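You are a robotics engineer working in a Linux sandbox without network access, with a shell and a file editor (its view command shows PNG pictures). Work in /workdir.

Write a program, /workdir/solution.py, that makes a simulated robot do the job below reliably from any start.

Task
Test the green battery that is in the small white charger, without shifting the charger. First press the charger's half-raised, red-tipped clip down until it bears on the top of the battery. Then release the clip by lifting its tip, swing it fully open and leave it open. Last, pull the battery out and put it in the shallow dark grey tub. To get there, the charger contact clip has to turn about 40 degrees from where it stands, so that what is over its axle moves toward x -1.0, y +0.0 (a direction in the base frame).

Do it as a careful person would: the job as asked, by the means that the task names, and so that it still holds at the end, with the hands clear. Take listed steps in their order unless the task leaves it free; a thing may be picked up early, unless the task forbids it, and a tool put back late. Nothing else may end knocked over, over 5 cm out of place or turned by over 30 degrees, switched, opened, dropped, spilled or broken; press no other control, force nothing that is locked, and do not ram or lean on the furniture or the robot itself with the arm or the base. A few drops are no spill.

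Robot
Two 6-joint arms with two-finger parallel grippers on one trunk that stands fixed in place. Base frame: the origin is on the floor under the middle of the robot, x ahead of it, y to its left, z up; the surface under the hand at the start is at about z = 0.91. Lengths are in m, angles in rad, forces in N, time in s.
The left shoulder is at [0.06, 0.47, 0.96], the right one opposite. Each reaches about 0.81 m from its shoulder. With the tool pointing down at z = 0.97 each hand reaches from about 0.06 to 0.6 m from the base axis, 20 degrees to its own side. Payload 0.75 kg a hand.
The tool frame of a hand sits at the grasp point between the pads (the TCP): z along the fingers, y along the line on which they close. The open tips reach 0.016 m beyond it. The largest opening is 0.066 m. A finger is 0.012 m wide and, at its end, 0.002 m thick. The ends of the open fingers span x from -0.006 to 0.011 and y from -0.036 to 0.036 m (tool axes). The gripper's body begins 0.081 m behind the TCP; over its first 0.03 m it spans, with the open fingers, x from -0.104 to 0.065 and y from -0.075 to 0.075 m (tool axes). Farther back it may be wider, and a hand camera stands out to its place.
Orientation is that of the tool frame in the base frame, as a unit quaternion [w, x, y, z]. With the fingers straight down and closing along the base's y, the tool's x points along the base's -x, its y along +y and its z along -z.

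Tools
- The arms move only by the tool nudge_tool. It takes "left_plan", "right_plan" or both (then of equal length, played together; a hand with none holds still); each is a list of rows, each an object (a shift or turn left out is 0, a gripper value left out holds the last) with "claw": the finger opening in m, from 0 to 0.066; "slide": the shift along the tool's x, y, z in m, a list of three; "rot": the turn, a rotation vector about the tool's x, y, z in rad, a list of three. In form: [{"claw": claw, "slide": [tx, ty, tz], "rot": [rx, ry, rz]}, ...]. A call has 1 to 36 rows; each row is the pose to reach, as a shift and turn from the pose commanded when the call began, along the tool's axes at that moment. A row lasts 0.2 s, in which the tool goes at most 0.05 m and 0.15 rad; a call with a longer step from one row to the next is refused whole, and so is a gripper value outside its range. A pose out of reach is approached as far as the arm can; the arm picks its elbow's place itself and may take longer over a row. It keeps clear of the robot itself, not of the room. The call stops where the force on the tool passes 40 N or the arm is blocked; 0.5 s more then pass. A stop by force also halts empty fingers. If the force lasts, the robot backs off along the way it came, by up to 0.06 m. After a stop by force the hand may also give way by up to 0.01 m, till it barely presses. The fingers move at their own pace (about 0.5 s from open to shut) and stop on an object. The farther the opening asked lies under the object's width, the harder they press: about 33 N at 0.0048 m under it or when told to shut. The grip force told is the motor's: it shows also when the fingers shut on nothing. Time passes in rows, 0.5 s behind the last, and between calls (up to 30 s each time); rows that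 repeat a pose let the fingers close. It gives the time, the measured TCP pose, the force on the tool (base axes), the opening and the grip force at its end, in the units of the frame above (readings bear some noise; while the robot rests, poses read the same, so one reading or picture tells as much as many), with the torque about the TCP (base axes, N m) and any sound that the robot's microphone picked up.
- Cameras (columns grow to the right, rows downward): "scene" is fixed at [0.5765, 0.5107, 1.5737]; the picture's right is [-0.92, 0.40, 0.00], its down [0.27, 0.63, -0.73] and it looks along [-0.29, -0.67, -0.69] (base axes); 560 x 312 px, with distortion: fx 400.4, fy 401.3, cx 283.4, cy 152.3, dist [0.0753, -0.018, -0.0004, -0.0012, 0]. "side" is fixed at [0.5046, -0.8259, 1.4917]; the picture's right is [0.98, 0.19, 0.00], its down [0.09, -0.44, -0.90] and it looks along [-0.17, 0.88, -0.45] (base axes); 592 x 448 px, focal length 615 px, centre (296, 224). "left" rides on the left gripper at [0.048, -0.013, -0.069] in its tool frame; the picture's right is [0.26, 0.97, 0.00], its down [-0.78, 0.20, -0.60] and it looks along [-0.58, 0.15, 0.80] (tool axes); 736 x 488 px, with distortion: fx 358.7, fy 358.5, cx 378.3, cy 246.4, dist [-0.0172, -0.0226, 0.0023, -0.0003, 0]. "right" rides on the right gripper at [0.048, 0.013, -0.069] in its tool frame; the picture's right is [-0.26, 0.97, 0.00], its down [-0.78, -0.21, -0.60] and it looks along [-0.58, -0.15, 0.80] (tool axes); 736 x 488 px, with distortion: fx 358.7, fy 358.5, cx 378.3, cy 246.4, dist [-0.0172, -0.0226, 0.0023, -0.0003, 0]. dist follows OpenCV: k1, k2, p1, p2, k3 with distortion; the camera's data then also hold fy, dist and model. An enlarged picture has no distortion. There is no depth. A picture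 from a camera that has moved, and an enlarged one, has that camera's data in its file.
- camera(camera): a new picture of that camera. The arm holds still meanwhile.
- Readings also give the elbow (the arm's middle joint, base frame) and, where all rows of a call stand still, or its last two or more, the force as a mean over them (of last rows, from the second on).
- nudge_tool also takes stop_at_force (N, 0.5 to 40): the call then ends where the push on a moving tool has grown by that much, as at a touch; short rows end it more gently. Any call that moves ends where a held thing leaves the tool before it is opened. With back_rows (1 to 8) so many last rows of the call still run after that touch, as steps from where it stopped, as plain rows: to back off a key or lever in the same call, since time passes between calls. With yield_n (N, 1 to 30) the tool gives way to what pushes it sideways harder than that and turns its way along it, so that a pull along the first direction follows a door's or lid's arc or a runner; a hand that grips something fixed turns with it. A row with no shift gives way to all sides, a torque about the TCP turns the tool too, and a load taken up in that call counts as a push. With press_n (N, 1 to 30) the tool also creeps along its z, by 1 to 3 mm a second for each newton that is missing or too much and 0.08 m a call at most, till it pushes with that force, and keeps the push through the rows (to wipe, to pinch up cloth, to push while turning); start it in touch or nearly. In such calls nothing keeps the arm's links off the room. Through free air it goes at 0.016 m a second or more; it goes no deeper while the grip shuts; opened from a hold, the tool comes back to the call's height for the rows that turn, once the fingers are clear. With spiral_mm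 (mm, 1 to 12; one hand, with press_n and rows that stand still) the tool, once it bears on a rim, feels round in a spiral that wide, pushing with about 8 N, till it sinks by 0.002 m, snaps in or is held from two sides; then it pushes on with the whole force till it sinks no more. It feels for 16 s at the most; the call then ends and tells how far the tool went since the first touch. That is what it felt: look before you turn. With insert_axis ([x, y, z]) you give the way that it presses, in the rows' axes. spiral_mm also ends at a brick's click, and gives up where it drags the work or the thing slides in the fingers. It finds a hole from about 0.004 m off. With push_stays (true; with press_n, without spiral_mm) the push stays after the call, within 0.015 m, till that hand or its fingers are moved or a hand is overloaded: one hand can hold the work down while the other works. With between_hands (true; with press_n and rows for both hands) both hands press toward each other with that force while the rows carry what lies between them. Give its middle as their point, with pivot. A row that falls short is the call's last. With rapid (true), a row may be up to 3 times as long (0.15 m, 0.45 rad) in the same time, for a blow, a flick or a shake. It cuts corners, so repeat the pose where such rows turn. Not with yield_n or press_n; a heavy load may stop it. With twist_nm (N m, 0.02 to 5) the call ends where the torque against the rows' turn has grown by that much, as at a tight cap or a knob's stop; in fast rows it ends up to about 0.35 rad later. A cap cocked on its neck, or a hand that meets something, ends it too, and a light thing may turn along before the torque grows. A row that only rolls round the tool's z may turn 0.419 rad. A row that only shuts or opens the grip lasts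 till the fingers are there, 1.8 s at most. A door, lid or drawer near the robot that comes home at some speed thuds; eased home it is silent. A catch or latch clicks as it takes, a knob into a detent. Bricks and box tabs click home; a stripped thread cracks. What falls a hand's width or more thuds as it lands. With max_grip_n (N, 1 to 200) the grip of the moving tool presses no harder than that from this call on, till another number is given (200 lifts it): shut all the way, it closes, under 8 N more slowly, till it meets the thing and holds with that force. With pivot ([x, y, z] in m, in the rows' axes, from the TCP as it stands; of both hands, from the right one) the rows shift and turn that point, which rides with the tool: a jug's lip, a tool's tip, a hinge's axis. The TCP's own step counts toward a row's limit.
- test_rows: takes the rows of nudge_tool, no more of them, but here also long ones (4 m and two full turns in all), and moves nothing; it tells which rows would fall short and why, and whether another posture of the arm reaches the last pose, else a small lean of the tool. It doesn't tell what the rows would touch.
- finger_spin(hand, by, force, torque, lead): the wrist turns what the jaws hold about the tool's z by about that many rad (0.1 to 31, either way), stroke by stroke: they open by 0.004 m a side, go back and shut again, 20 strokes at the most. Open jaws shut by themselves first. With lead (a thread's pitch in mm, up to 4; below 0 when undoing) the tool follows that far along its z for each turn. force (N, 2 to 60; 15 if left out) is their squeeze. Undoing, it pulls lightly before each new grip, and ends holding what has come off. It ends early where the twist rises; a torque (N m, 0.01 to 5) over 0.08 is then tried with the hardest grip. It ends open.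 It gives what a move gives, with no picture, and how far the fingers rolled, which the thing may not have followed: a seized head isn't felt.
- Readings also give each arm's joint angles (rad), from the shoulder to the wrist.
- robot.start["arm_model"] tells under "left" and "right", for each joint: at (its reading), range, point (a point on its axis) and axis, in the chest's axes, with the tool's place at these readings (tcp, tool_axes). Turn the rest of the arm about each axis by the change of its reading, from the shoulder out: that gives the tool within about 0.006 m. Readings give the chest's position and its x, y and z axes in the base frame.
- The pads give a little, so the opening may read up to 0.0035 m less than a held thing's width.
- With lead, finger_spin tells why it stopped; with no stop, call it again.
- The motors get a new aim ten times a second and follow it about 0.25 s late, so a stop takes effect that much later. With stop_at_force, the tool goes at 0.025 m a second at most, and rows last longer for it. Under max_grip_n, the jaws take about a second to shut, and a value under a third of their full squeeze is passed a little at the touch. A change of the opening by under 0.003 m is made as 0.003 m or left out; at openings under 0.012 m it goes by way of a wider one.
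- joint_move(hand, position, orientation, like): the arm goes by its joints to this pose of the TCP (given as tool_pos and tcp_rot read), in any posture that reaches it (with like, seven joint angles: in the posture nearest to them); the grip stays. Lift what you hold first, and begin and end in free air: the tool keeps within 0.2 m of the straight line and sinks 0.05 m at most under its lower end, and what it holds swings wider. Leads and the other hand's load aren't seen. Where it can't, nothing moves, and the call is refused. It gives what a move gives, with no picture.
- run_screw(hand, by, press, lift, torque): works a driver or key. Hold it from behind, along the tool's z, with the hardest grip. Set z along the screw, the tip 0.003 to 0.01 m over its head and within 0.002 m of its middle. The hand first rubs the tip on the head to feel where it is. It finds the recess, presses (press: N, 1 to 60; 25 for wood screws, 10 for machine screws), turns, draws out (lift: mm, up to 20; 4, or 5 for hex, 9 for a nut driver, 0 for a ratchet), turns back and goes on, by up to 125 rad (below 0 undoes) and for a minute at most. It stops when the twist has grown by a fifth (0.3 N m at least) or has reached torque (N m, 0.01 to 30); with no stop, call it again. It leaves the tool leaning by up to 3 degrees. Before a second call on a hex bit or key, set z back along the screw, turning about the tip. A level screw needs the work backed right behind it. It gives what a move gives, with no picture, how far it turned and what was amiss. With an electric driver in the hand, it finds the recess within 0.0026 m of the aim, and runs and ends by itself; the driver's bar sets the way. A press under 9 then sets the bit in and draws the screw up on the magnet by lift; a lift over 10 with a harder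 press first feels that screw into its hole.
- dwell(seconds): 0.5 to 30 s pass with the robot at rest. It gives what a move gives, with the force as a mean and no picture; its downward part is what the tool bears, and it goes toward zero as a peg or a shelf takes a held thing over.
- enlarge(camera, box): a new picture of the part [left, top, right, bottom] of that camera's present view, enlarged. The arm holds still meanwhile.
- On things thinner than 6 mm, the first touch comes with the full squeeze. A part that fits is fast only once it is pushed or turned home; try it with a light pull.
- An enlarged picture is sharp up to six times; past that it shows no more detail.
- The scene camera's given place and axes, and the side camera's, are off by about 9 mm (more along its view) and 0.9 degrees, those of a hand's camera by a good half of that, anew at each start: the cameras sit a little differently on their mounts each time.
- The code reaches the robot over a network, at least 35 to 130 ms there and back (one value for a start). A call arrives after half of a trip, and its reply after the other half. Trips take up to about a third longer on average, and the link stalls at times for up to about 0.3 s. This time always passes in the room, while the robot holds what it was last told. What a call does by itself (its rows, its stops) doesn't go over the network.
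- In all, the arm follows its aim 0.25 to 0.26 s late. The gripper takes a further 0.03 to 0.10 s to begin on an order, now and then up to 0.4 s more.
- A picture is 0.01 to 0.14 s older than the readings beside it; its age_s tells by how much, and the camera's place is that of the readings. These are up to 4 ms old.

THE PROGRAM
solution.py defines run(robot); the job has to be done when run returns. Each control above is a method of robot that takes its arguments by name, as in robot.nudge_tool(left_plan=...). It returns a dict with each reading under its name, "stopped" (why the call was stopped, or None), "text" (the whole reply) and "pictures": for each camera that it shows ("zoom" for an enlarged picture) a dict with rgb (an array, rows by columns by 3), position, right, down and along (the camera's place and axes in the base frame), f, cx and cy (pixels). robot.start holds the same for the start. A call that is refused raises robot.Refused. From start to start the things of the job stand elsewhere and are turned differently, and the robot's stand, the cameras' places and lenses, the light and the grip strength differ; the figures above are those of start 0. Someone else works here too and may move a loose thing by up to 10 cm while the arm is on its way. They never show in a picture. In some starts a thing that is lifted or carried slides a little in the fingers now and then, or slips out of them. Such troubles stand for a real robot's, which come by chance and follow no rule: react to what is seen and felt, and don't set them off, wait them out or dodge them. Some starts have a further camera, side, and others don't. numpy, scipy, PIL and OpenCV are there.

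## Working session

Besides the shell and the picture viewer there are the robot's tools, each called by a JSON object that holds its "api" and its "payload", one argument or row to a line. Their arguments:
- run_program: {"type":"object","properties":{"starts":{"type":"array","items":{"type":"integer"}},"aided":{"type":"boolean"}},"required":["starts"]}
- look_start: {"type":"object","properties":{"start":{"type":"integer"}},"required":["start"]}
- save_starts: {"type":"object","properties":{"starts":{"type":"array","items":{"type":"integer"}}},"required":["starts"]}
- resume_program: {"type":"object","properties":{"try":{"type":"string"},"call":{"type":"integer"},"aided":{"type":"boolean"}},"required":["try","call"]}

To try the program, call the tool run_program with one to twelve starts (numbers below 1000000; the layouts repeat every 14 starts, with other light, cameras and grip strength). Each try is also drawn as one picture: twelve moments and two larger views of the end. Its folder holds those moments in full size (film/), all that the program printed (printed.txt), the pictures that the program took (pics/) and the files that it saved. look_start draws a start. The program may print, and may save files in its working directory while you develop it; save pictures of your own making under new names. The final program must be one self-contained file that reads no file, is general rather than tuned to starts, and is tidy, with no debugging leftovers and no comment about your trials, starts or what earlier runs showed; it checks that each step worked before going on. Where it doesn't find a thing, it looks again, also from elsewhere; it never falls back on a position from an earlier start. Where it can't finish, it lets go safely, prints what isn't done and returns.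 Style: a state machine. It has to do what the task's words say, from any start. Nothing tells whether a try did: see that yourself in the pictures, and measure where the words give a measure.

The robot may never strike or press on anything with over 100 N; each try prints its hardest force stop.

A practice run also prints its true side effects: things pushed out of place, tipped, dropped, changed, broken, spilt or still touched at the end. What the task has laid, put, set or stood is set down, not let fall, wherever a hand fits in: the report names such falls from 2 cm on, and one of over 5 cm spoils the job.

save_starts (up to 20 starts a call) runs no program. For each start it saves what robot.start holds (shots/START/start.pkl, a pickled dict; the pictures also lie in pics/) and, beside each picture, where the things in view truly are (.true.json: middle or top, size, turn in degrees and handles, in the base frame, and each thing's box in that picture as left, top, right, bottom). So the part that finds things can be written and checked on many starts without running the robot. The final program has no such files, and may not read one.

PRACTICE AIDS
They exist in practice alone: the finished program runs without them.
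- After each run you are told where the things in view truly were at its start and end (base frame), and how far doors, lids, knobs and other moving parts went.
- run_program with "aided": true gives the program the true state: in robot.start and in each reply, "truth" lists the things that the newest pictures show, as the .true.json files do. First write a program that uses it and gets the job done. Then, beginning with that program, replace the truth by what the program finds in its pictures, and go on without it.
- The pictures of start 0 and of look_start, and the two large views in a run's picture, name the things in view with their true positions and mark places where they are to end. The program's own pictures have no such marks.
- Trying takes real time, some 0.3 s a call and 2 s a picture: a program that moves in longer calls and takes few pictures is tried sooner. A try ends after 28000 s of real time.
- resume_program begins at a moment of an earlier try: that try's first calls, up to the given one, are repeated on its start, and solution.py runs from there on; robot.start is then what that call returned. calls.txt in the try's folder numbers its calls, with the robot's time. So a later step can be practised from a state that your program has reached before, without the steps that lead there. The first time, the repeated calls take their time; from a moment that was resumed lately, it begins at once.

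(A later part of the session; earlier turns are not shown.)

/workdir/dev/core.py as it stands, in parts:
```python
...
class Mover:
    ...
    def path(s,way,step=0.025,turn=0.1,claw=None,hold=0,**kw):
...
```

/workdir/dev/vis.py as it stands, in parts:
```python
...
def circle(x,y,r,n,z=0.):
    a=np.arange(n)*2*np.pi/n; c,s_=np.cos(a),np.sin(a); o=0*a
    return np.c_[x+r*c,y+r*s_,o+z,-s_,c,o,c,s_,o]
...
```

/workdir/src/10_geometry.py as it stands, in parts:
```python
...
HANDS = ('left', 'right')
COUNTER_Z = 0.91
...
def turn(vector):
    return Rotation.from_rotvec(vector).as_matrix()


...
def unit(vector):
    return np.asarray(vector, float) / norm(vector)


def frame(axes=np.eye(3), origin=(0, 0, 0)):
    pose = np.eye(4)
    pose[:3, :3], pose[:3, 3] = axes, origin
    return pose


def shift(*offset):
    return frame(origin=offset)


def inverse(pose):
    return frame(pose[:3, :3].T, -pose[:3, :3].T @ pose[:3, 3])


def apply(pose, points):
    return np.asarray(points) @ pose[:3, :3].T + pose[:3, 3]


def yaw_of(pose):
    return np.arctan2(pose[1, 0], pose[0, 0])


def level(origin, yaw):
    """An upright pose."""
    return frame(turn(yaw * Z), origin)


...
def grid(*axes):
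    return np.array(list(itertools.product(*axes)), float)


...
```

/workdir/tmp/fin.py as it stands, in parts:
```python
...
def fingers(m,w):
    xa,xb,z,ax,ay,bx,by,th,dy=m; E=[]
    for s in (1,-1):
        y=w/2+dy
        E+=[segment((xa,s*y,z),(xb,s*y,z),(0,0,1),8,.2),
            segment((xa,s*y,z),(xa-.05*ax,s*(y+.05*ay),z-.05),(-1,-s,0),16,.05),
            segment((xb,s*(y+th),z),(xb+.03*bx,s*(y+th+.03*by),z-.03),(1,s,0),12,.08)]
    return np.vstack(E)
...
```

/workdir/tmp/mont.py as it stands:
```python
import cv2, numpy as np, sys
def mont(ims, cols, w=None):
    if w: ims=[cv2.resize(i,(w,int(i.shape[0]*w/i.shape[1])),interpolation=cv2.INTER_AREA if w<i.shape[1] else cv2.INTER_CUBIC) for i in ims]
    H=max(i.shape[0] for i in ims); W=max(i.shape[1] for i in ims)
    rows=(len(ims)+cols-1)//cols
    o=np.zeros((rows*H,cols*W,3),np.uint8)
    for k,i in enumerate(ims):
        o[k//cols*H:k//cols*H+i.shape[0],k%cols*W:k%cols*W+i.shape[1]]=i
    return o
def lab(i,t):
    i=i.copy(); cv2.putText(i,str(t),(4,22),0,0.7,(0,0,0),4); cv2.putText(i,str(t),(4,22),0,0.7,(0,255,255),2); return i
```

View /workdir/tmp/a.png

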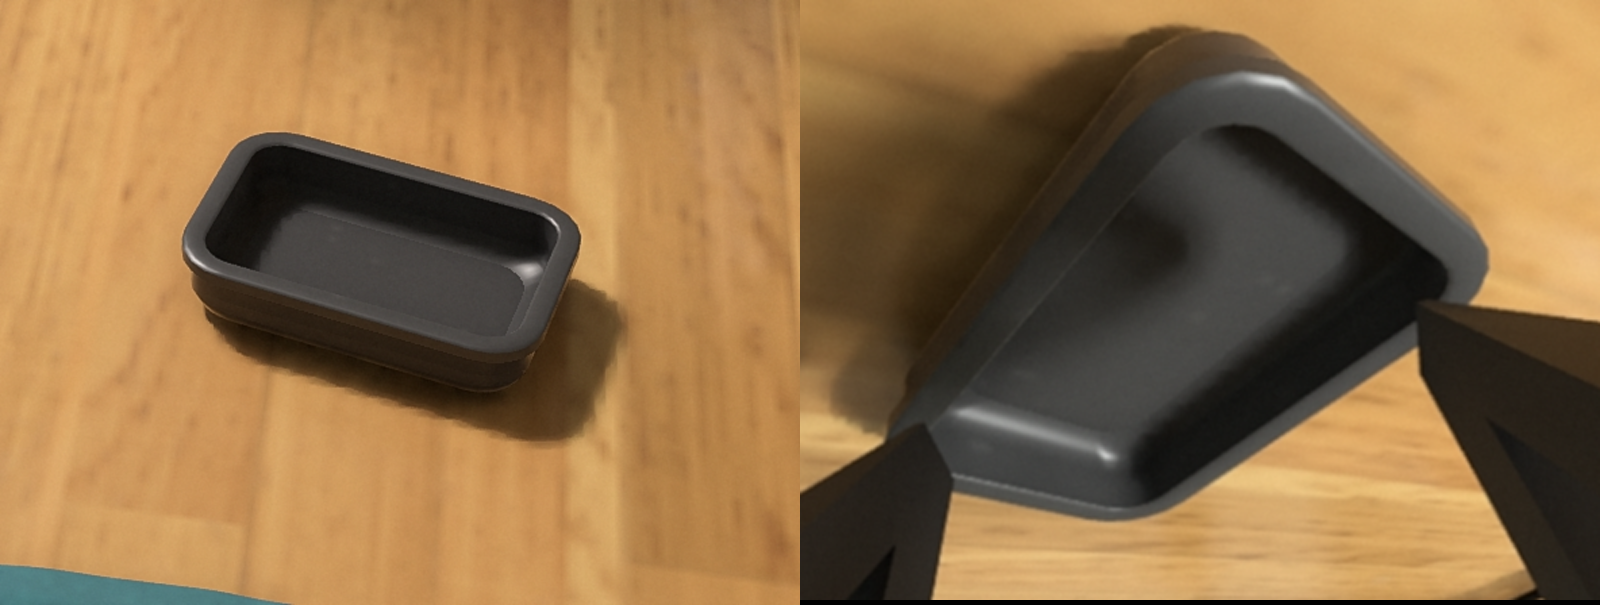

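```bash
cd /workdir
cat > src/20_view.py <<'E'

# ---------------------------------------------------------------- pictures and edge fitting

class View:
    """A picture with its camera's data. `hidden` marks the pixels that the robot's own hand covers."""

    def __init__(self, picture):
        self.rgb = cv2.GaussianBlur(picture['rgb'][..., :3].astype(np.float32), (0, 0), 0.8)
        self.hidden = np.zeros(self.rgb.shape[:2], np.uint8)
        self.focal = np.array([picture['f'], picture.get('fy', picture['f'])])
        self.centre = np.array([picture['cx'], picture['cy']]) - 0.5
        self.dist = np.array(picture.get('dist', np.zeros(5)), float)
        axes = np.transpose([picture['right'], picture['down'], picture['along']])
        self.pose = frame(Rotation.from_matrix(axes).as_matrix(), picture['position'])

    def pixels(self, points):
        """Where points, given in the camera's frame, show in the picture."""
        depth = np.maximum(points[..., 2], 1e-3)
        x, y = points[..., 0] / depth, points[..., 1] / depth
        k1, k2, p1, p2, k3 = self.dist
        r = np.minimum(x * x + y * y, 2.0)
        gain = 1 + r * (k1 + r * (k2 + r * k3))
        bent = [x * gain + 2 * p1 * x * y + p2 * (r + 2 * x * x),
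                y * gain + 2 * p2 * x * y + p1 * (r + 2 * y * y)]
        return np.clip(np.stack(bent, -1) * self.focal + self.centre, -3e4, 3e4)

    def on_plane(self, pixels, height):
        """Where the rays through pixels meet a level plane, in the base frame."""
        flat = (np.reshape(pixels, (-1, 1, 2)) - self.centre) / self.focal
        flat = cv2.undistortPoints(flat, np.eye(3), self.dist).reshape(-1, 2)
        rays = np.c_[flat, np.ones(len(flat))] @ self.pose[:3, :3].T
        return self.pose[:3, 3] + rays * (height - self.pose[2, 3]) / np.minimum(rays[:, 2:], -1e-3)

    def hide(self, points):
        """Mark the outline of a body, given in the camera's frame, as hidden."""
        hull = cv2.convexHull(self.pixels(points).astype(np.int32))
        cv2.fillConvexPoly(self.hidden, hull, 1)
        cv2.polylines(self.hidden, [hull], True, 1, 7)

    def layer(self, measure):
        """One number a pixel, from its red, green and blue; NaN where it is hidden."""
        return np.where(self.hidden, np.nan, measure(*np.moveaxis(self.rgb, 2, 0))).astype(np.float32)

    def read(self, measure, points):
        """The measure at rows and columns of points in the base frame."""
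        return sample(self.layer(measure), self.pixels(apply(inverse(self.pose), points)))


def brightness(r, g, b):
    return (r + g + b) / 3


def paleness(r, g, b):
    return np.minimum(np.minimum(r, g), b)


def liveliness(r, g, b):
    """Low on dark grey, higher on what is coloured or light, also in shadow."""
    return 1.25 * np.maximum(np.maximum(r, g), b) - paleness(r, g, b)


def warmth(r, g, b):
    return 110 + r - g


def greenness(r, g, b):
    return (g - np.maximum(r, b)) / (g + 20)


def redness(r, g, b):
    return (r - g - 2 * np.abs(g - b)) / (r + 20)


def sample(image, pixels):
    pixels = pixels.astype(np.float32)
    return cv2.remap(image, pixels[..., 0], pixels[..., 1], cv2.INTER_LINEAR,
                     borderMode=cv2.BORDER_CONSTANT, borderValue=np.nan)


# An edge model has a row for each point: its place, the edge's direction, and the side on which
# the picture's measure is higher.

def segment(a, b, outward, count, trim=0.1):
    a, b = np.array(a, float), np.array(b, float)
    points = a + (b - a) * np.linspace(trim, 1 - trim, count)[:, None]
    return np.c_[points, np.tile(np.r_[unit(b - a), outward], (count, 1))]


def rectangle(x0, x1, y0, y1, spacing, z=0.0, trim=0.15):
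    corners = np.array([(x0, y0, z), (x1, y0, z), (x1, y1, z), (x0, y1, z)])
    return np.vstack([segment(a, b, np.cross(unit(b - a), Z), max(3, int(norm(b - a) / spacing)), trim)
                      for a, b in zip(corners, np.roll(corners, -1, 0))])


def arc(centre, radius, angles, outward=None):
    radial = np.c_[np.cos(angles), np.sin(angles), 0 * angles]
    side = radial if outward is None else np.tile(outward, (len(angles), 1))
    return np.c_[centre + radius * radial, np.cross(Z, radial), side]


def normals(view, pose, edges):
    """The pixels of an edge model and the directions across its edges."""
    at, along, out = (view.pixels(apply(pose, edges[:, :3] + 1e-4 * way))
                      for way in (0, edges[:, 3:6], edges[:, 6:9]))
    across = (along - at)[:, ::-1] * [-1, 1]
    across /= norm(across, axis=1, keepdims=True) + 1e-12
    return at, across * np.where(((out - at) * across).sum(1) < 0, -1, 1)[:, None]


def rises(image, at, across, reach, least):
    """The nearest clear rise across each edge point: its pixel, whether found, whether in view."""
    offsets = np.arange(-reach - 1.5, reach + 1.6, 0.5)
    profile = sample(image, at[:, None] + offsets[:, None] * across[:, None])
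    in_view, profile = np.isfinite(profile).all(1), np.nan_to_num(profile)
    slope, offsets = profile[:, 4:] - profile[:, :-4], offsets[3:-3]
    contrast = (slope / (np.abs(np.maximum(profile[:, 4:], profile[:, :-4])) + 8))[:, 1:-1]
    contrast *= (slope[:, 1:-1] >= slope[:, :-2]) & (slope[:, 1:-1] > slope[:, 2:])
    best = np.argmax(np.minimum(contrast, 3 * least) * (1 - 0.5 * np.abs(offsets) / reach), 1)
    rows = np.arange(len(at))
    a, b, c = (slope[rows, best + k] for k in range(3))
    offset = offsets[best] + 0.25 * np.clip((a - c) / np.minimum(a - 2 * b + c, -1e-6), -1, 1)
    return at + offset[:, None] * across, in_view & (contrast[rows, best] > least), in_view


class Fit:
    """A model's pose in the camera, with the share of its points that are in view and that agree."""

    def __init__(self, pose, in_view=0.0, agree=0.0):
        self.pose, self.in_view, self.agree = pose, in_view, agree


def fit_edges(view, image, pose, edges, spread, reaches, least=0.05, slack=1.2):
    """Move a model onto the picture's edges; `spread` tells how far each of its six axes may give."""
    change, spread = np.zeros(6), np.asarray(spread, float)

    def moved(by):
        return pose @ frame(turn(by[3:]), by[:3])

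    def miss(by):
        return ((view.pixels(apply(moved(by), edges[found, :3])) - hits[found]) * across[found]).sum(1)

    for reach in reaches:
        at, across = normals(view, moved(change), edges)
        hits, found, in_view = rises(image, at, across, reach, least)
        if found.sum() < 8:
            return Fit(pose)
        scale = max(0.5, reach / 5)
        for _ in range(4):
            error = miss(change)
            slope = np.transpose([(miss(change + 1e-6 * e) - error) / 1e-6 for e in np.eye(6)])
            weighted = slope.T / (scale ** 2 + error ** 2)
            change -= np.linalg.solve(weighted @ slope + np.diag(spread ** -2),
                                      weighted @ error + change / spread ** 2)
    return Fit(moved(change), in_view.mean(), (np.abs(miss(change)) < slack).sum() / in_view.sum())


def best_shift(view, image, pose, edges, span, gap=1.5, most=0.12):
    """Shift a model, by up to `span`, to where the picture rises most across its edges."""
    across = gap * normals(view, pose, edges)[1]
    points = apply(pose, edges[:, :3])
    ray = unit(points.mean(0))
    right = unit(np.cross(Y, ray))
    steps = np.arange(-span, span + 1e-6, 0.001)
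    shifts = grid(steps, steps, steps[::3]) @ np.array([right, np.cross(ray, right), ray])
    scores = []
    for part in np.array_split(shifts, 1 + len(shifts) // 4000):
        at = view.pixels(points + part[:, None])
        high, low = sample(image, at + across), sample(image, at - across)
        scores.extend(np.nan_to_num(np.clip((high - low) / (high + low + 10), -0.4 * most, most)).mean(1))
    return shift(*shifts[np.argmax(scores)]) @ pose

E
cat > src/30_things.py <<'E'

# ---------------------------------------------------------------- the hand

LOWER_TIP = np.array([0.0076, 0, 0.016])
UPPER_TIP = np.array([-0.0024, 0, 0.016])
WIDE = 0.066


def finger_points(width, side, depths):
    """Corners of a finger, in the tool's frame, at these distances behind its end."""
    return np.array([(x, side * (width / 2 + y), LOWER_TIP[2] - d) for d in depths
                     for x in (UPPER_TIP[0] - 0.345 * d, LOWER_TIP[0] + 0.29 * d)
                     for y in (0.08 * d, 0.002 + 0.41 * d)])


def nominal_mount(hand):
    side = 1 if hand == 'left' else -1
    right, along = np.array([0.256 * side, 0.9667, 0]), np.array([-0.577, 0.153 * side, 0.802])
    axes = Rotation.from_matrix(np.transpose([right, np.cross(along, right), along])).as_matrix()
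    return frame(axes, (0.048, -0.013 * side, -0.071))


def fit_mount(view, hand, width):
    """The pose of the tool in its own camera, from the outline of the open fingers."""
    edges = []
    for side in (1, -1):
        inner = side * width / 2 * Y
        upper, lower = UPPER_TIP + inner, LOWER_TIP + inner
        edges += [segment(upper, lower, Z, 8, 0.2),
                  segment(upper, upper + (-0.017, side * 0.0045, -0.05), (-1, -side, 0), 16, 0.05),
                  segment(lower + side * 0.0017 * Y, lower + (0.0063, side * 0.014, -0.03),
                          (1, side, 0), 12, 0.08)]
    edges, image = np.vstack(edges), view.layer(brightness)
    pose = best_shift(view, image, inverse(nominal_mount(hand)), edges, 0.02, gap=3, most=0.3)
    return fit_edges(view, image, pose, edges, [0.005] * 3 + [0.004] * 3, (8, 5, 3), least=0.12)


# ---------------------------------------------------------------- the charger
# Its frame lies on its top face, under the battery, with x toward the clip's post.

DECK_Z = COUNTER_Z + 0.0165
CLIP_AXLE = np.array([0.020, 0, 0.0555])
CLIP_LENGTH, CLIP_UNDER, CLIP_OVER, CLIP_OPEN = 0.0575, -0.001, 0.005, rad(100)
SEATED = frame(turn(np.pi / 2 * Y), (0, 0, 0.028))
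DASH_X, DASH_GAP = -0.03675, 0.0189
LAMPS = np.array([(-0.0075, -0.028, 0), (-0.0075, 0.028, 0)])
PANEL = np.vstack([rectangle(-0.0533, -0.0314, -0.025, 0.025, 0.0025)]
                  + [arc(lamp, 0.0033, rad(np.arange(0, 360, 30))) for lamp in LAMPS])
DASHES = np.vstack([rectangle(-0.04, -0.0335, y, y + 0.0141, 0.002) for y in (-0.0165, 0.0024)])


def on_clip(angle, along, over):
    """A point that rides on the clip, in the charger's frame."""
    return CLIP_AXLE + turn(angle * Y) @ (-along, 0, over)


def upright(view, fit, height, slack):
    """Whether a fitted thing stands about upright and about at its height."""
    pose = view.pose @ fit.pose
    return pose[2, 2] > np.cos(rad(14)) and abs(pose[2, 3] - height) < slack


def find_charger(view):
    """Look all over a picture for the charger, by the two dashes of its display."""
    grey, dashes = brightness(*np.moveaxis(view.rgb, 2, 0)), []
    for size in (15, 41):
        light = cv2.morphologyEx(grey, cv2.MORPH_CLOSE, np.ones((size, size), np.uint8))
        dark = (grey < 0.62 * light) & (view.hidden == 0)
        _, _, stats, middles = cv2.connectedComponentsWithStats(dark.astype(np.uint8))
        for count, middle in zip(stats[1:, cv2.CC_STAT_AREA], middles[1:]):
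            if 8 <= count < 4000:
                a, b, c = view.on_plane(middle + [(0, 0), (1, 0), (0, 1)], DECK_Z)
                area = count * norm(np.cross(b - a, c - a))
                if 35e-6 < area < 200e-6 and all(norm(a - other) > 0.002 for other in dashes):
                    dashes.append(a)
    eye, image, fits = view.pose[:3, 3], view.layer(paleness), []
    for a, b in itertools.permutations(dashes, 2):
        if 0.75 < norm(a - b) / DASH_GAP < 1.3:
            middle = eye + ((a + b) / 2 - eye) * DASH_GAP / norm(a - b)
            pose = inverse(view.pose) @ level(middle, np.arctan2(*(a - b)[:2] * [-1, 1])) @ shift(-DASH_X, 0, 0)
            mm = 1e-3 * view.focal[0] / max(pose[2, 3], 0.05)
            fits.append(fit_edges(view, image, pose, np.vstack([PANEL, DASHES]), [0.02] * 3 + [0.06] * 3,
                                  (max(4, 3 * mm), max(3, 2 * mm), 3, 2)))
    fits = [f for f in fits if f.in_view > 0.9 and f.agree > 0.7 and upright(view, f, DECK_Z, 0.05)]
    return max(fits, key=lambda f: f.agree, default=None)


def track_charger(view, charger, span, lean, dashes):
    """Fit the charger near where it is thought to be."""
    pose, image = inverse(view.pose) @ charger, view.layer(paleness)
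    green = battery_edges(pose @ SEATED, 0.004)[0]
    green = np.c_[apply(SEATED, green[:, :3]), green[:, 3:6] @ SEATED[:3, :3].T, green[:, 6:] @ SEATED[:3, :3].T]
    edges = np.vstack([PANEL, green] + [DASHES] * dashes)
    pose = best_shift(view, image, pose, edges, span)
    fit = fit_edges(view, image, pose, edges, [0.005] * 3 + [lean] * 3, (5, 3, 2, 2))
    return fit if fit.in_view > 0.6 and fit.agree > 0.6 and upright(view, fit, DECK_Z, 0.03) else None


def clip_angle(view, fit):
    """The clip's angle, from its red tip; None if that isn't seen."""
    angles = rad(np.arange(-8, 108, 0.5))
    block = grid(np.linspace(0.046, CLIP_LENGTH, 5) * -1, np.linspace(-0.008, 0.008, 7), (CLIP_UNDER, CLIP_OVER))
    tips = np.array([CLIP_AXLE + block @ turn(angle * Y).T for angle in angles])
    red = np.nan_to_num(view.layer(redness)) > 0.15
    outlines = view.pixels(apply(fit.pose, tips))
    swept, scores = np.zeros(red.shape, np.uint8), []
    cv2.fillConvexPoly(swept, cv2.convexHull(outlines.reshape(-1, 2).astype(np.int32)), 1)
    red &= cv2.dilate(swept, np.ones((7, 7), np.uint8)) > 0
    for outline in outlines:
        tip = np.zeros(red.shape, np.uint8)
        cv2.fillConvexPoly(tip, cv2.convexHull((16 * outline).astype(np.int32)), 1, shift=4)
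        scores.append(np.count_nonzero(red[tip > 0]) / max(np.count_nonzero(red | (tip > 0)), 1))
    weights = np.clip(np.array(scores) - 0.93 * max(scores), 0, None)
    return np.average(angles, weights=weights) if max(scores) > 0.25 else None


# ---------------------------------------------------------------- the battery
# Its frame lies in its middle, with x along it toward the green foot.

BATTERY_RADIUS, BATTERY_END, BAND_X = 0.007, 0.0243, -0.0105


def battery_edges(pose, foot=BATTERY_END):
    """Edges of the battery as the camera sees it: the green part up to `foot`, and the two ends."""
    eye = inverse(pose)[:3, 3]
    facing = np.arctan2(eye[2], eye[1])
    limb = np.arccos(BATTERY_RADIUS / max(norm(eye[1:]), 0.02))

    def ring(x, middle, outward):
        angles = middle + np.linspace(-1, 1, 9)
        return arc((0, 0, x), BATTERY_RADIUS, angles, outward * Z)[:, [2, 0, 1, 5, 3, 4, 8, 6, 7]]

    green = [ring(BAND_X, facing, -1)]
    for angle in (facing - limb, facing + limb):
        out = np.array([0, np.cos(angle), np.sin(angle)])
        ends = [BATTERY_RADIUS * out + x * X for x in (BAND_X + 0.001, foot)]
        green.append(segment(*ends, out, int((foot - BAND_X) / 0.0018), 0.05))
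    ends = [ring(side * BATTERY_END, facing + np.pi * (side * eye[0] > BATTERY_END), side) for side in (1, -1)]
    return np.vstack(green), np.vstack(ends)


def fit_battery(view, pose, spread):
    image = view.layer(warmth)
    for reaches in ((10, 6), (4, 3)):
        fit = fit_edges(view, image, pose, np.vstack(battery_edges(pose)), spread, reaches, 0.04, 1.8)
        pose = fit.pose
    return fit


def green_patches(view):
    """The pixels of each green patch."""
    green = (np.nan_to_num(view.layer(greenness)) > 0.1).astype(np.uint8)
    green = cv2.morphologyEx(green, cv2.MORPH_CLOSE, np.ones((5, 5), np.uint8))
    outlines = cv2.findContours(green, cv2.RETR_EXTERNAL, cv2.CHAIN_APPROX_NONE)[0]
    return [outline[:, 0].astype(float) for outline in outlines if cv2.contourArea(outline) > 20]


# ---------------------------------------------------------------- the tub
# Its frame lies on the counter, under its middle, with x along it.

TUB_OUTER, TUB_INNER = np.array([0.045, 0.030]), np.array([0.037, 0.022])
TUB_FLOOR, TUB_HEIGHT = 0.004, 0.020


def tub_ring(inset, z, corner):
    x, y = TUB_OUTER - inset
    rows = [segment((-x + corner, s * y, z), (x - corner, s * y, z), s * Y, 16, 0.02) for s in (1, -1)]
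    rows += [segment((s * x, -y + corner, z), (s * x, y - corner, z), s * X, 10, 0.03) for s in (1, -1)]
    for sx, sy in grid((1, -1), (1, -1)):
        middle = np.arctan2(sy, sx)
        rows.append(arc((sx * (x - corner), sy * (y - corner), z), corner, middle + rad([-25, 0, 25])))
    return np.vstack(rows)


def tub_edges(view, pose):
    """The tub's outline as the camera sees it: of its rings, the outermost at each point."""
    rings = np.array([tub_ring(*ring) for ring in TUB_RINGS])
    at, across = normals(view, pose, rings[0])
    outermost = np.argmax(((view.pixels(apply(pose, rings[..., :3])) - at) * across).sum(-1), 0)
    return rings[outermost, np.arange(rings.shape[1])]


TUB_RINGS = ((0.0006, 0.0195, 0.011), (0.0, 0.0155, 0.0115), (0.004, 0.001, 0.008))


def fit_tub(view, tub, span, lean):
    """Fit the tub near where it is thought to be."""
    pose, image = inverse(view.pose) @ tub, view.layer(liveliness)
    mm = 1e-3 * view.focal[0] / max(pose[2, 3], 0.05)
    pose = best_shift(view, image, pose, tub_edges(view, pose), span, gap=max(1.5, 1.5 * mm), most=0.3)
    for reaches in ((max(3, 4 * mm), max(3, 2.5 * mm)), (max(2, 1.5 * mm), max(2, 1.2 * mm))):
        fit = fit_edges(view, image, pose, tub_edges(view, pose), [0.008] * 3 + [lean, lean, 0.08],
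                        reaches, 0.12, max(0.8, 0.7 * mm))
        pose = fit.pose
    return fit


def find_tub(view):
    """Look all over a picture for a dark grey patch of the tub's shape; give its fit and place."""
    cell = 0.0025
    xs, ys = np.arange(0.15, 0.9, cell), np.arange(-0.7, 0.7, cell)
    plane = np.stack(np.meshgrid(xs, ys, [COUNTER_Z + 0.012], indexing='ij'), -1)[:, :, 0]
    top = view.read(liveliness, plane)
    if np.isfinite(top).sum() < 500:
        return None
    dark = np.clip(2.2 - 8 * top / np.nanpercentile(top, 85), 0, 1)
    dark = np.nan_to_num(dark, nan=0.4).astype(np.float32)
    near = np.stack(np.meshgrid(*[np.arange(-30, 31) * cell] * 2, indexing='ij'), -1)
    yaws, scores = rad(np.arange(0, 180, 7.5)), []
    for yaw in yaws:
        out = (np.abs(near @ turn(yaw * Z)[:2, :2]) - TUB_OUTER).max(-1)
        inside, around = out < -0.003, (out > 0.005) & (out < 0.018)
        scores.append(cv2.filter2D(dark, -1, inside / inside.sum() - around / around.sum()))
    scores, fits = np.array(scores), []
    for _ in range(3):
        k, i, j = np.unravel_index(np.argmax(scores), scores.shape)
        if scores[k, i, j] < 0.35:
            break
        fit = fit_tub(view, level((xs[i], ys[j], COUNTER_Z), yaws[k]), 0.012, 0.03)
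        fit.score = scores[k, i, j]
        fits.append(fit)
        scores[:, max(i - 20, 0):i + 20, max(j - 20, 0):j + 20] = 0
    return fits

E
cat > tmp/lib2.py <<'E'
import sys,json,glob,time,pickle; sys.path.insert(0,'tmp')
for _f in sorted(glob.glob('src/[1-3]*.py')): exec(open(_f).read())
from mont import *
np.set_printoptions(precision=4,suppress=True,linewidth=170)
def load(f):
    c=json.load(open(f[:-4]+'.json')); c['rgb']=cv2.imread(f)[...,::-1]; v=View(c); v.raw=c['rgb']; return v
def truth(st,name):
    return [t for t in json.load(open(f'shots/{st%14}/pics/000_scene.true.json'))['things'] if t['name']==name][0]
def handview(f,hand,mount,width=.066):
    v=load(f); v.pose=v.pose@inverse(nominal_mount(hand))@mount
    for s in (1,-1): v.hide(apply(inverse(mount),finger_points(width,s,(0,.03,.06,.075))))
    return v
def mount_of(d,hand):
    f=fit_mount(load(f'{d}/pics/000_{hand}.png'),hand,.066); return inverse(f.pose)
def show(v,pose=None,edges=None,im=None,col=(255,0,255)):
    if im is None:
        im=np.ascontiguousarray(v.raw[...,::-1]).copy(); im[v.hidden>0]=(im[v.hidden>0]*.7+(70,0,0)).astype('u1')
    if pose is not None:
        for u in v.pixels(apply(pose,edges[:,:3])): cv2.circle(im,tuple((u*16).astype(int).tolist()),16,col,-1,cv2.LINE_AA,4)
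    return im
E
cat > tmp/t4.py <<'E'
exec(open('tmp/lib2.py').read())
ims=[]
for st in map(int,sys.argv[1:]):
    d=f'shots/{st}'; tub=truth(st,'battery tub'); b=truth(st,'rechargeable battery')['centre']
    for cam in ('scene','side','left','right'):
        f=f'{d}/pics/000_{cam}.png'
        if not glob.glob(f): continue
        t0=time.time(); o=f'{st} {cam:5s}'
        if cam in HANDS:
            fm=fit_mount(load(f),cam,.066); v=handview(f,cam,inverse(fm.pose)); o+=f' m{fm.agree:.2f}'
            c=find_charger(v)
            if c:
                P=v.pose@c.pose; a=clip_angle(v,c); o+=f' CH {c.agree:.2f} {((P[:3,3]-[b[0],b[1],DECK_Z])*1000).round(0)} {np.degrees(yaw_of(P)):.1f} clip {a and np.degrees(a):.1f}' if a else ' CH noclip'
        else: v=load(f)
        im=show(v)
        for fit in find_tub(v) or []:
            P=v.pose@fit.pose; e=(P[:3,3]-[*tub['top'][:2],.91])*1000
            o+=f' | {"T" if norm(e)<50 else "FALSE"} s{fit.score:.2f} v{fit.in_view:.2f} a{fit.agree:.2f} {e.round(0)} {(np.degrees(yaw_of(P))-tub["yaw"]+90)%180-90:.0f}'
            im=show(v,fit.pose,tub_edges(v,fit.pose),im)
        print(o,f'{time.time()-t0:.1f}s'); ims.append(lab(im,f'{st}{cam}'))
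cv2.imwrite('tmp/a.png',mont(ims[:12],4,480))
E
python3 tmp/t4.py 1 7 10 0 2 3 4 5 6 8 9 11 12 13
```

```text
1 scene | FALSE s0.57 v1.00 a0.33 [ -62. -296.   21.] 16 | FALSE s0.53 v1.00 a0.53 [-154.  597.    2.] 17 | FALSE s0.53 v1.00 a0.36 [-197.  477.  -11.] 4 0.3s
1 side  | FALSE s0.80 v1.00 a0.39 [ 207. -391.    4.] 18 | T s0.66 v1.00 a0.77 [ -7. -29.  15.] 1 | FALSE s0.65 v1.00 a0.64 [  0. 440.  -3.] 6 0.3s
1 left  m1.00 CH 1.00 [-2. 16. -7.] 1.7 clip 46.2 | T s0.38 v0.56 a0.97 [-4. 15.  8.] 2 0.4s
1 right m1.00 0.3s
7 scene | T s0.53 v1.00 a0.89 [-10.  -6.  -2.] 0 | FALSE s0.47 v1.00 a0.41 [-198.  629.    2.] 69 | FALSE s0.43 v1.00 a0.17 [-117.  -49.  -19.] -3 0.3s
7 side  | T s0.94 v1.00 a0.98 [13. 21. 33.] 1 | FALSE s0.68 v1.00 a0.61 [-116.  328.  -26.] -27 | FALSE s0.52 v1.00 a0.56 [-117.  366.  -26.] -27 0.3s
7 left  m1.00 | T s0.41 v0.47 a0.90 [-4. 49.  7.] -0 | FALSE s0.41 v0.28 a0.56 [-209.  547.   -2.] 62 0.4s
7 right m1.00 | T s0.85 v1.00 a0.88 [  8. -12.  22.] 4 | FALSE s0.51 v0.75 a0.38 [-188. -282.  -10.] -31 | FALSE s0.43 v0.77 a0.47 [-100.   31.   -2.] -27 0.4s
10 scene | T s0.80 v1.00 a0.95 [-13. -29.  23.] -0 | FALSE s0.70 v1.00 a0.47 [-209.  364.   -8.] 55 | FALSE s0.63 v1.00 a0.56 [-148.  565.   11.] -38 0.3s
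10 side  | T s0.90 v1.00 a1.00 [-31.  12.  29.] 1 | FALSE s0.61 v1.00 a0.52 [ 473. -712.   -4.] 24 | FALSE s0.58 v1.00 a0.64 [ 553. -732.   -2.] 54 0.3s
10 left  m0.99 | T s0.62 v0.95 a0.84 [-3. 23. 23.] -3 | FALSE s0.39 v0.38 a0.58 [-159.  415.   -7.] -41 0.4s
10 right m1.00 | FALSE s0.64 v1.00 a0.59 [ 449. -697.  -13.] 53 | FALSE s0.46 v1.00 a0.48 [ 471. -702.  -21.] 51 0.4s
0 scene | T s0.99 v1.00 a0.94 [-4. 27. 24.] -1 | FALSE s0.66 v1.00 a0.56 [ 287. -526.    9.] -71 | FALSE s0.54 v1.00 a0.25 [ 290. -595.   -8.] -79 0.3s
0 side  | FALSE s0.89 v1.00 a0.92 [ -7. -37.  36.] 1 | FALSE s0.61 v1.00 a0.50 [-274.  608.    2.] 14 | FALSE s0.48 v1.00 a0.34 [-348.  594.  -10.] 15 0.3s
0 left  m1.00 CH 0.94 [13.  8.  4.] -0.4 clip 45.4 | FALSE s0.52 v0.47 a0.57 [-330.  544.  -13.] -76 | FALSE s0.45 v0.62 a0.40 [-245.  276.    3.] -77 | FALSE s0.43 v1.00 a0.31 [-247.  381.   17.] -77 0.5s
0 right m1.00 | FALSE s0.79 v1.00 a0.61 [ 301. -517.   -8.] 16 | FALSE s0.55 v1.00 a0.52 [ 317. -520.  -13.] 15 | FALSE s0.36 v1.00 a0.28 [ 381. -523.  -18.] 17 0.4s
2 scene | FALSE s0.61 v1.00 a0.28 [-139. -112.   28.] 77 | T s0.61 v1.00 a0.81 [ 1.  2. 20.] -1 | FALSE s0.53 v0.97 a0.60 [-122. -171.   63.] 71 0.3s
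2 side  | FALSE s0.61 v1.00 a0.27 [-266. -166.   -5.] 72 | FALSE s0.60 v1.00 a0.30 [263.  87. -11.] 39 | FALSE s0.59 v1.00 a0.48 [-265. -255.   -9.] 72 0.3s
2 left  m1.00 CH 0.88 [20. 17.  5.] 0.9 clip 45.2 | FALSE s0.38 v0.33 a0.76 [-222.  595.  -12.] 73 0.4s
2 right m1.00 | FALSE s0.54 v1.00 a0.53 [ 410. -458.   10.] -23 | FALSE s0.38 v1.00 a0.30 [ 457. -469.    1.] -22 0.4s
3 scene | T s0.99 v1.00 a0.69 [ 1. 18. 19.] -2 | FALSE s0.57 v1.00 a0.44 [-238. -446.   15.] 18 | FALSE s0.55 v1.00 a0.39 [ 397. -442.   -1.] -57 0.3s
3 side  | T s0.81 v1.00 a0.83 [ 0.  3. 14.] 0 | FALSE s0.80 v1.00 a0.45 [122. 166. -14.] 33 | FALSE s0.79 v1.00 a0.45 [  91. -189.   -3.] 20 0.3s
3 left  m0.97 CH 0.87 [-2. -6. -6.] -3.0 clip 45.4 0.4s
3 right m0.88 | T s0.86 v0.78 a0.94 [-13.  20.   3.] -0 | FALSE s0.46 v0.77 a0.55 [-182.   36.  -22.] 18 | FALSE s0.40 v0.56 a0.47 [-187.   93.   18.] 18 0.4s
4 scene | T s0.99 v1.00 a0.98 [  6. -34.  21.] 0 | FALSE s0.50 v1.00 a0.31 [-245.  -67.   -2.] 22 | FALSE s0.47 v1.00 a0.31 [-243. -117.    1.] 22 0.3s
4 side  | FALSE s0.94 v1.00 a0.73 [ -9. -39.  36.] 1 | FALSE s0.79 v1.00 a0.52 [-369.  559.   -1.] 24 | FALSE s0.69 v1.00 a0.48 [-74. 593.   2.] 5 0.3s
4 left  m1.00 CH 1.00 [9. 1. 4.] -0.5 clip 45.2 | FALSE s0.57 v0.36 a0.52 [-358.  571.   -6.] -67 | FALSE s0.44 v0.73 a0.45 [-260.  296.   15.] 22 0.5s
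4 right m0.94 | T s0.95 v1.00 a0.91 [-24.  24.  11.] 1 | FALSE s0.63 v0.33 a0.48 [-364. -166.   -7.] -65 0.4s
5 scene | FALSE s0.99 v1.00 a0.64 [ -2. -16.  49.] -1 | FALSE s0.75 v1.00 a0.48 [-257.  571.  -14.] -4 | FALSE s0.70 v1.00 a0.47 [ 90. 253.   4.] 84 0.3s
5 side  | FALSE s0.85 v1.00 a0.84 [20. 20. 41.] 1 | FALSE s0.51 v1.00 a0.39 [-181. -378.  -10.] 62 | FALSE s0.51 v1.00 a0.34 [-133.  238.   14.] 85 0.3s
5 left  m0.97 | FALSE s0.65 v1.00 a0.45 [503. 394.   5.] 10 0.4s
5 right m0.97 | T s0.98 v1.00 a0.84 [  4. -19.   8.] 1 | FALSE s0.49 v0.75 a0.56 [-149.    5.   21.] 85 | FALSE s0.47 v0.33 a0.48 [-247. -217.   13.] -6 0.4s
6 scene | T s0.87 v1.00 a0.77 [-18. -29.  34.] -1 | FALSE s0.55 v0.84 a0.35 [-320. -331.  -12.] -25 | FALSE s0.49 v1.00 a0.31 [-373. -184.    1.] -25 0.3s
6 side  | T s0.84 v1.00 a0.70 [-2. 25. 25.] -1 | FALSE s0.78 v1.00 a0.25 [-135.   94.  -12.] 59 | FALSE s0.76 v1.00 a0.44 [-473. -397.   12.] 65 0.3s
6 left  m1.00 CH 0.94 [10. -1.  4.] -2.1 clip 45.6 | FALSE s0.48 v0.34 a0.73 [-423.  476.    4.] -27 0.4s
6 right m1.00 | FALSE s0.50 v1.00 a0.58 [ 266. -550.   -5.] 64 0.3s
8 scene | T s0.77 v1.00 a0.52 [  5. -18.   9.] -0 | FALSE s0.63 v1.00 a0.59 [-197. -145.  -20.] -71 | FALSE s0.50 v1.00 a0.38 [-221.  414.    2.] -47 0.3s
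8 side  | T s0.95 v1.00 a0.80 [-5. 10. 17.] -2 | FALSE s0.70 v1.00 a0.41 [-300. -682.   10.] 18 | FALSE s0.52 v0.88 a0.36 [-226.  241.  -12.] 71 0.3s
8 left  m0.99 0.3s
8 right m1.00 | T s0.81 v0.91 a0.98 [-15.  -6.  21.] 1 | FALSE s0.52 v0.28 a0.56 [-308. -300.   -1.] 20 0.4s
9 scene | FALSE s0.92 v1.00 a0.81 [ 6. 43. 26.] -0 | FALSE s0.59 v1.00 a0.44 [-293. -446.   -4.] -44 | FALSE s0.50 v1.00 a0.52 [-302. -244.  -10.] 3 0.3s
9 side  | FALSE s0.73 v1.00 a0.33 [-225.  -60.    6.] 14 | FALSE s0.63 v1.00 a0.27 [-222.   -4.   10.] 14 | FALSE s0.58 v1.00 a0.92 [ 19. -22.  41.] 1 0.3s
9 left  m1.00 0.3s
9 right m1.00 | T s0.75 v1.00 a0.84 [ 2.  0. 10.] -2 | FALSE s0.64 v0.30 a0.53 [-363. -149.    2.] -78 | FALSE s0.49 v0.56 a0.72 [  71. -166.   -6.] -82 0.4s
11 scene | T s0.97 v1.00 a0.97 [-17.  13.  29.] 2 | FALSE s0.82 v1.00 a0.41 [-125.    2.   -6.] -64 | FALSE s0.78 v1.00 a0.72 [ 272. -671.   -3.] -67 0.2s
11 side  | FALSE s0.98 v1.00 a0.78 [-23. -27.  43.] -4 | FALSE s0.76 v1.00 a0.47 [-400.  470.    3.] -66 | FALSE s0.67 v1.00 a0.47 [ 110. -335.    8.] -66 0.3s
11 left  m1.00 | FALSE s0.46 v0.38 a0.62 [-363.  473.   -4.] -64 0.3s
11 right m1.00 0.3s
12 scene | T s0.94 v1.00 a0.75 [15.  3. 27.] -3 | FALSE s0.69 v1.00 a0.50 [-143.  690.    1.] 84 | FALSE s0.60 v1.00 a0.55 [-128. -273.   27.] -5 0.3s
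12 side  | T s0.86 v1.00 a0.77 [-12.   5.  13.] 1 | FALSE s0.56 v1.00 a0.34 [ 101. -444.    3.] 46 | FALSE s0.54 v1.00 a0.34 [  91. -191.    6.] 16 0.3s
12 left  m1.00 CH 0.97 [-11.   1. -10.] 3.1 clip 45.8 | FALSE s0.59 v1.00 a0.45 [455. 303.   8.] -77 0.4s
12 right m0.97 | T s0.82 v0.73 a0.89 [ 2. -7. 25.] -1 | FALSE s0.53 v0.72 a0.41 [-149.  -55.   19.] -6 | FALSE s0.48 v0.39 a0.44 [-254. -328.  -13.] 84 0.4s
13 scene | T s0.97 v1.00 a0.97 [ 14. -37.  20.] 0 | FALSE s0.69 v0.75 a0.42 [-246. -368.  -12.] -71 | FALSE s0.50 v1.00 a0.36 [-279. -234.   23.] 17 0.2s
13 side  | FALSE s0.93 v1.00 a0.91 [-16.  20.  54.] -0 | FALSE s0.74 v0.98 a0.46 [-358. -537.  -14.] 16 | FALSE s0.63 v0.84 a0.35 [-88.  61.  30.] -89 0.3s
13 left  m0.92 CH 1.00 [10. 15.  6.] 1.9 clip 45.0 0.4s
13 right m1.00 | FALSE s0.56 v1.00 a0.61 [ 358. -655.   -0.] 19 | FALSE s0.35 v1.00 a0.19 [-219. -694.   22.] -76 0.4s
```

View /workdir/tmp/a.png

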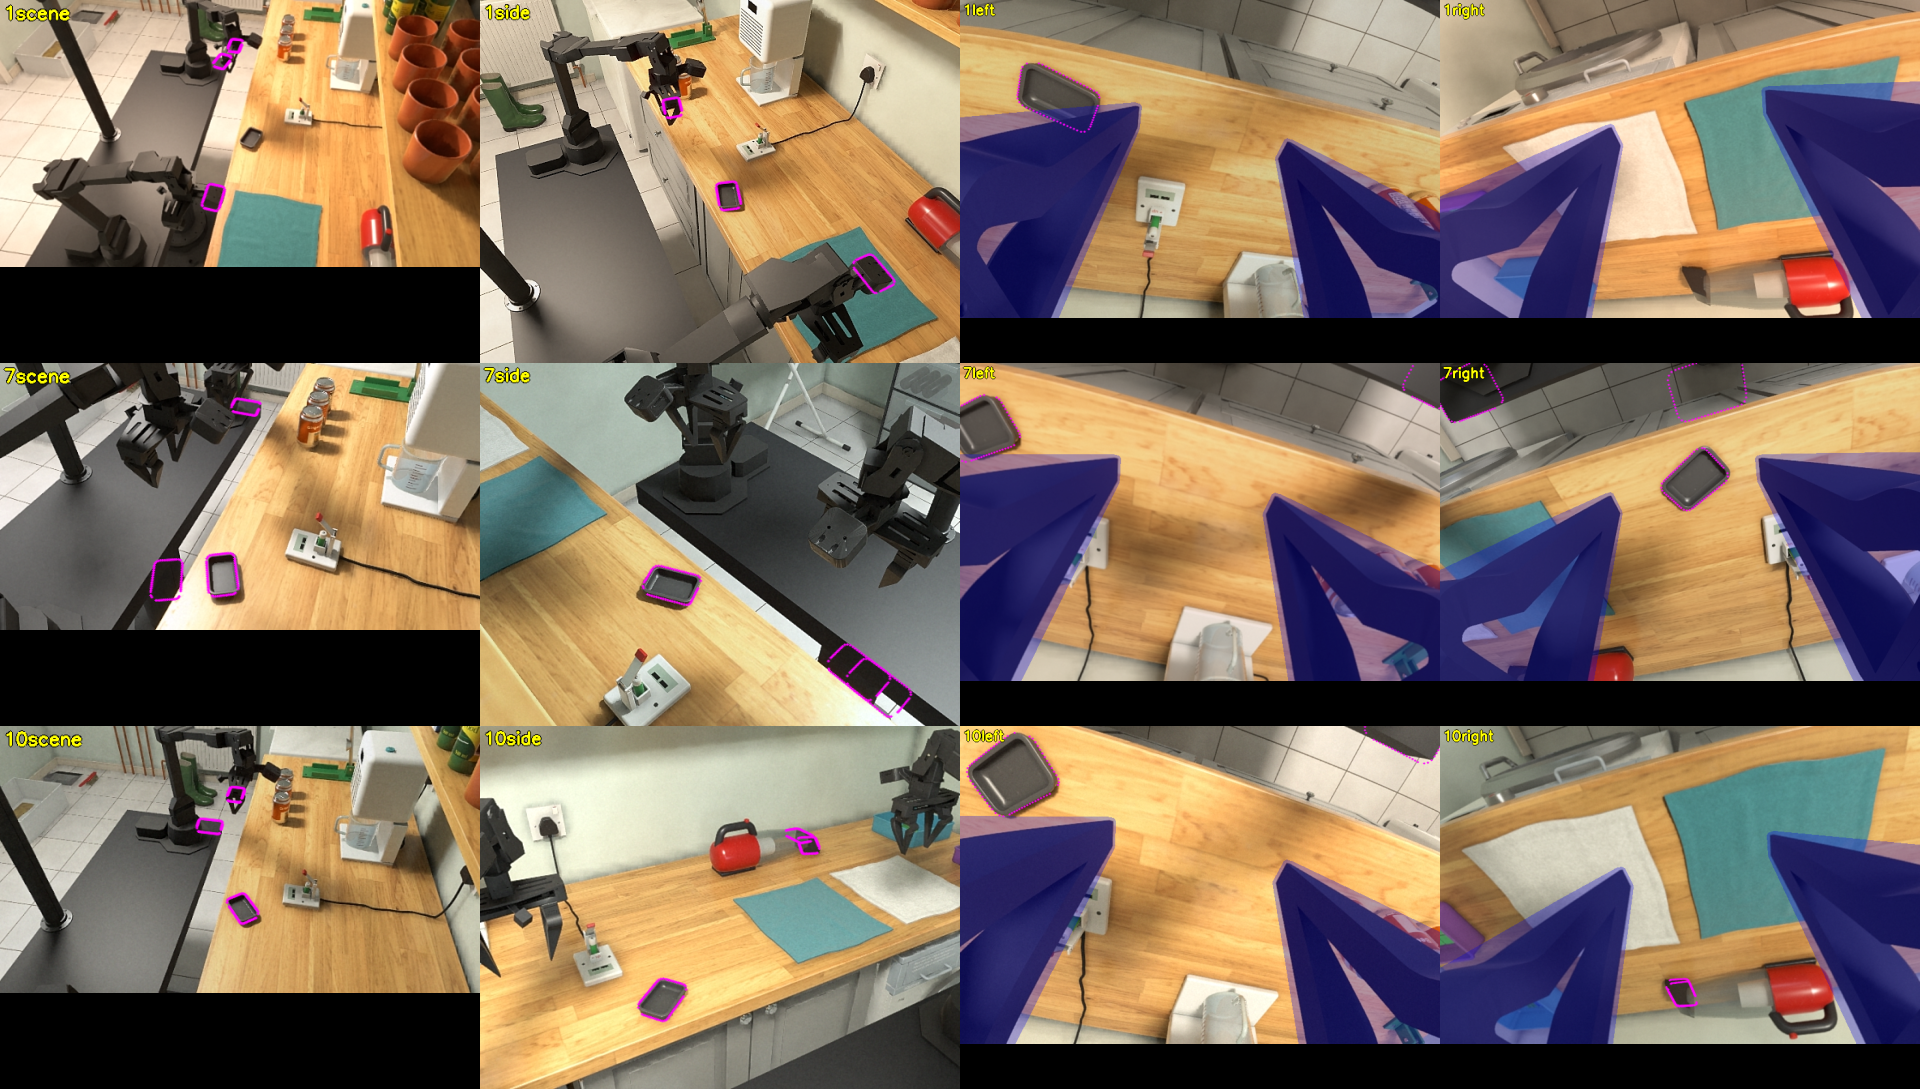

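```bash
cd /workdir; cat > tmp/t5.py <<'E'
exec(open('tmp/lib2.py').read())
from scipy.optimize import least_squares
data=[]
for st in range(14):
    d=f'shots/{st}'; tub=truth(st,'battery tub'); Tt=level([*tub['top'][:2],.91],rad(tub['yaw']))
    for cam in ('scene','side','left','right'):
        f=f'{d}/pics/000_{cam}.png'
        v=handview(f,cam,mount_of(d,cam)) if cam in HANDS else load(f)
        for fit in find_tub(v) or []:
            P=v.pose@fit.pose
            if norm(P[:3,3]-Tt[:3,3])<.07 and fit.agree>.65 and fit.in_view>.7: data.append((f,cam,v,fit.pose,norm((inverse(v.pose)@Tt)[:3,3])))
for n in (75,78):
    f=f'runs/010_start0/pics/0{n}_right.png'; v=handview(f,'right',mount_of('runs/010_start0','right'))
    fit=find_tub(v)[0]; print(fit.agree,fit.in_view); data.append((f,'right',v,fit.pose,norm((inverse(v.pose)@level([.506,-.104,.91],0))[:3,3])))
for n in (1,2):
    f=f'runs/010_start0/pics/00{n}_zoom.png'; v=load(f); Tt=level([.506,-.104,.91],rad(-14))
    fit=fit_tub(v,Tt,.025,.02); print(fit.agree,fit.in_view); data.append((f,'zoom',v,fit.pose,norm((inverse(v.pose)@Tt)[:3,3])))
def setp(p):
    global TUB_OUTER,TUB_RINGS
    TUB_OUTER=np.array(p[:2]); TUB_RINGS=((.0006,.0195,p[2]),(0.,p[5],p[2]+.0005),(p[3],.001,p[4]))
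p=np.array([.045,.03,.011,.004,.008,.0155]); poses=[x[3] for x in data]
for it in range(4):
    setp(p); H=[]
    for (f,cam,v,_,dist),P in zip(data,poses):
        E=tub_edges(v,P); at,ac=normals(v,P,E); mm=1e-3*v.focal[0]/P[2,3]
        hit,ok,_=rises(v.layer(liveliness),at,ac,max(2,2*mm),.12); H.append((hit,ok,ac,mm))
    def res(x):
        setp(x[:6]); r=[]
        for k,((f,cam,v,P0,dist),P,(hit,ok,ac,mm)) in enumerate(zip(data,poses,H)):
            d=x[6+6*k:12+6*k]; Q=P@frame(turn(d[3:]),d[:3]); E=tub_edges(v,Q)
            r+=list(((v.pixels(apply(Q,E[:,:3]))-hit)*ac).sum(1)[ok]/max(.5,.4*mm)*.5)
            r+=[(norm(Q[:3,3])-dist)/(.012 if cam not in HANDS else .008)*.999]+list((v.pose@Q)[:2,2]/(.015 if cam not in HANDS else .04))
        return np.array(r)
    import scipy.sparse as sp
    n=[h[1].sum()+3 for h in H]; S=sp.lil_matrix((sum(n),6+6*len(data))); o=0
    for k,m in enumerate(n): S[o:o+m,:6]=1; S[o:o+m,6+6*k:12+6*k]=1; o+=m
    x=least_squares(res,np.r_[p,np.zeros(6*len(data))],jac_sparsity=S,loss='soft_l1',x_scale='jac',max_nfev=25).x
    p=x[:6]; poses=[P@frame(turn(x[9+6*k:12+6*k]),x[6+6*k:9+6*k]) for k,P in enumerate(poses)]; print(p*1000)
setp(p)
print([(c[:2],round((norm(P[:3,3])/d-1)*100,1)) for (f,c,v,_,d),P in zip(data,poses)])
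ims=[]
for (f,c,v,_,d),P in list(zip(data,poses))[-4:]+[x for x in zip(data,poses) if x[0][1] in HANDS][:4]:
    E=tub_edges(v,P); u=v.pixels(apply(P,E[:,:3])); a=np.maximum(u.min(0)-20,0).astype(int); b=(u.max(0)+20).astype(int)
    im=np.ascontiguousarray(v.raw[a[1]:b[1],a[0]:b[0],::-1]); s=470/max(im.shape[:2]); im=cv2.resize(im,None,fx=s,fy=s,interpolation=cv2.INTER_CUBIC)
    for q in (u-a+.5)*s-.5: cv2.circle(im,tuple(q.round().astype(int).tolist()),1,(255,0,255),-1)
    ims.append(im)
cv2.imwrite('tmp/a.png',mont(ims,4))
E
time python3 tmp/t5.py
```

```text
0.9344262295081968 0.953125
0.9354838709677419 0.96875
0.59375 1.0
0.84375 1.0
[47.1969 32.4426 14.335   5.0125 10.4356 14.4459]
[47.4963 32.62   14.7634  5.3996 10.568  14.1479]
[47.5497 32.7161 15.0014  5.6216 10.2552 14.3401]
[47.5587 32.7252 15.0286  5.6461 10.2925 14.4477]
[('sc', np.float64(-0.2)), ('si', np.float64(-1.1)), ('si', np.float64(0.9)), ('sc', np.float64(2.2)), ('sc', np.float64(-0.4)), ('si', np.float64(1.1)), ('ri', np.float64(-0.3)), ('sc', np.float64(-0.9)), ('si', np.float64(-0.8)), ('ri', np.float64(-1.7)), ('si', np.float64(-0.8)), ('ri', np.float64(7.3)), ('sc', np.float64(-1.2)), ('si', np.float64(-2.8)), ('sc', np.float64(5.2)), ('si', np.float64(0.5)), ('ri', np.float64(3.0)), ('si', np.float64(-0.7)), ('ri', np.float64(0.3)), ('sc', np.float64(-0.4)), ('si', np.float64(-0.1)), ('ri', np.float64(3.7)), ('sc', np.float64(0.9)), ('si', np.float64(-0.2)), ('le', np.float64(-0.5)), ('sc', np.float64(-0.4)), ('si', np.float64(-1.9)), ('sc', np.float64(-0.2)), ('si', np.float64(1.1)), ('ri', np.float64(-1.7)), ('sc', np.float64(-0.8)), ('si', np.float64(0.4)), ('ri', np.float64(1.6)), ('ri', np.float64(2.4)), ('zo', np.float64(4.7)), ('zo', np.float64(5.1))]
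real	0m40.891s
user	0m40.308s
sys	0m1.180s
```

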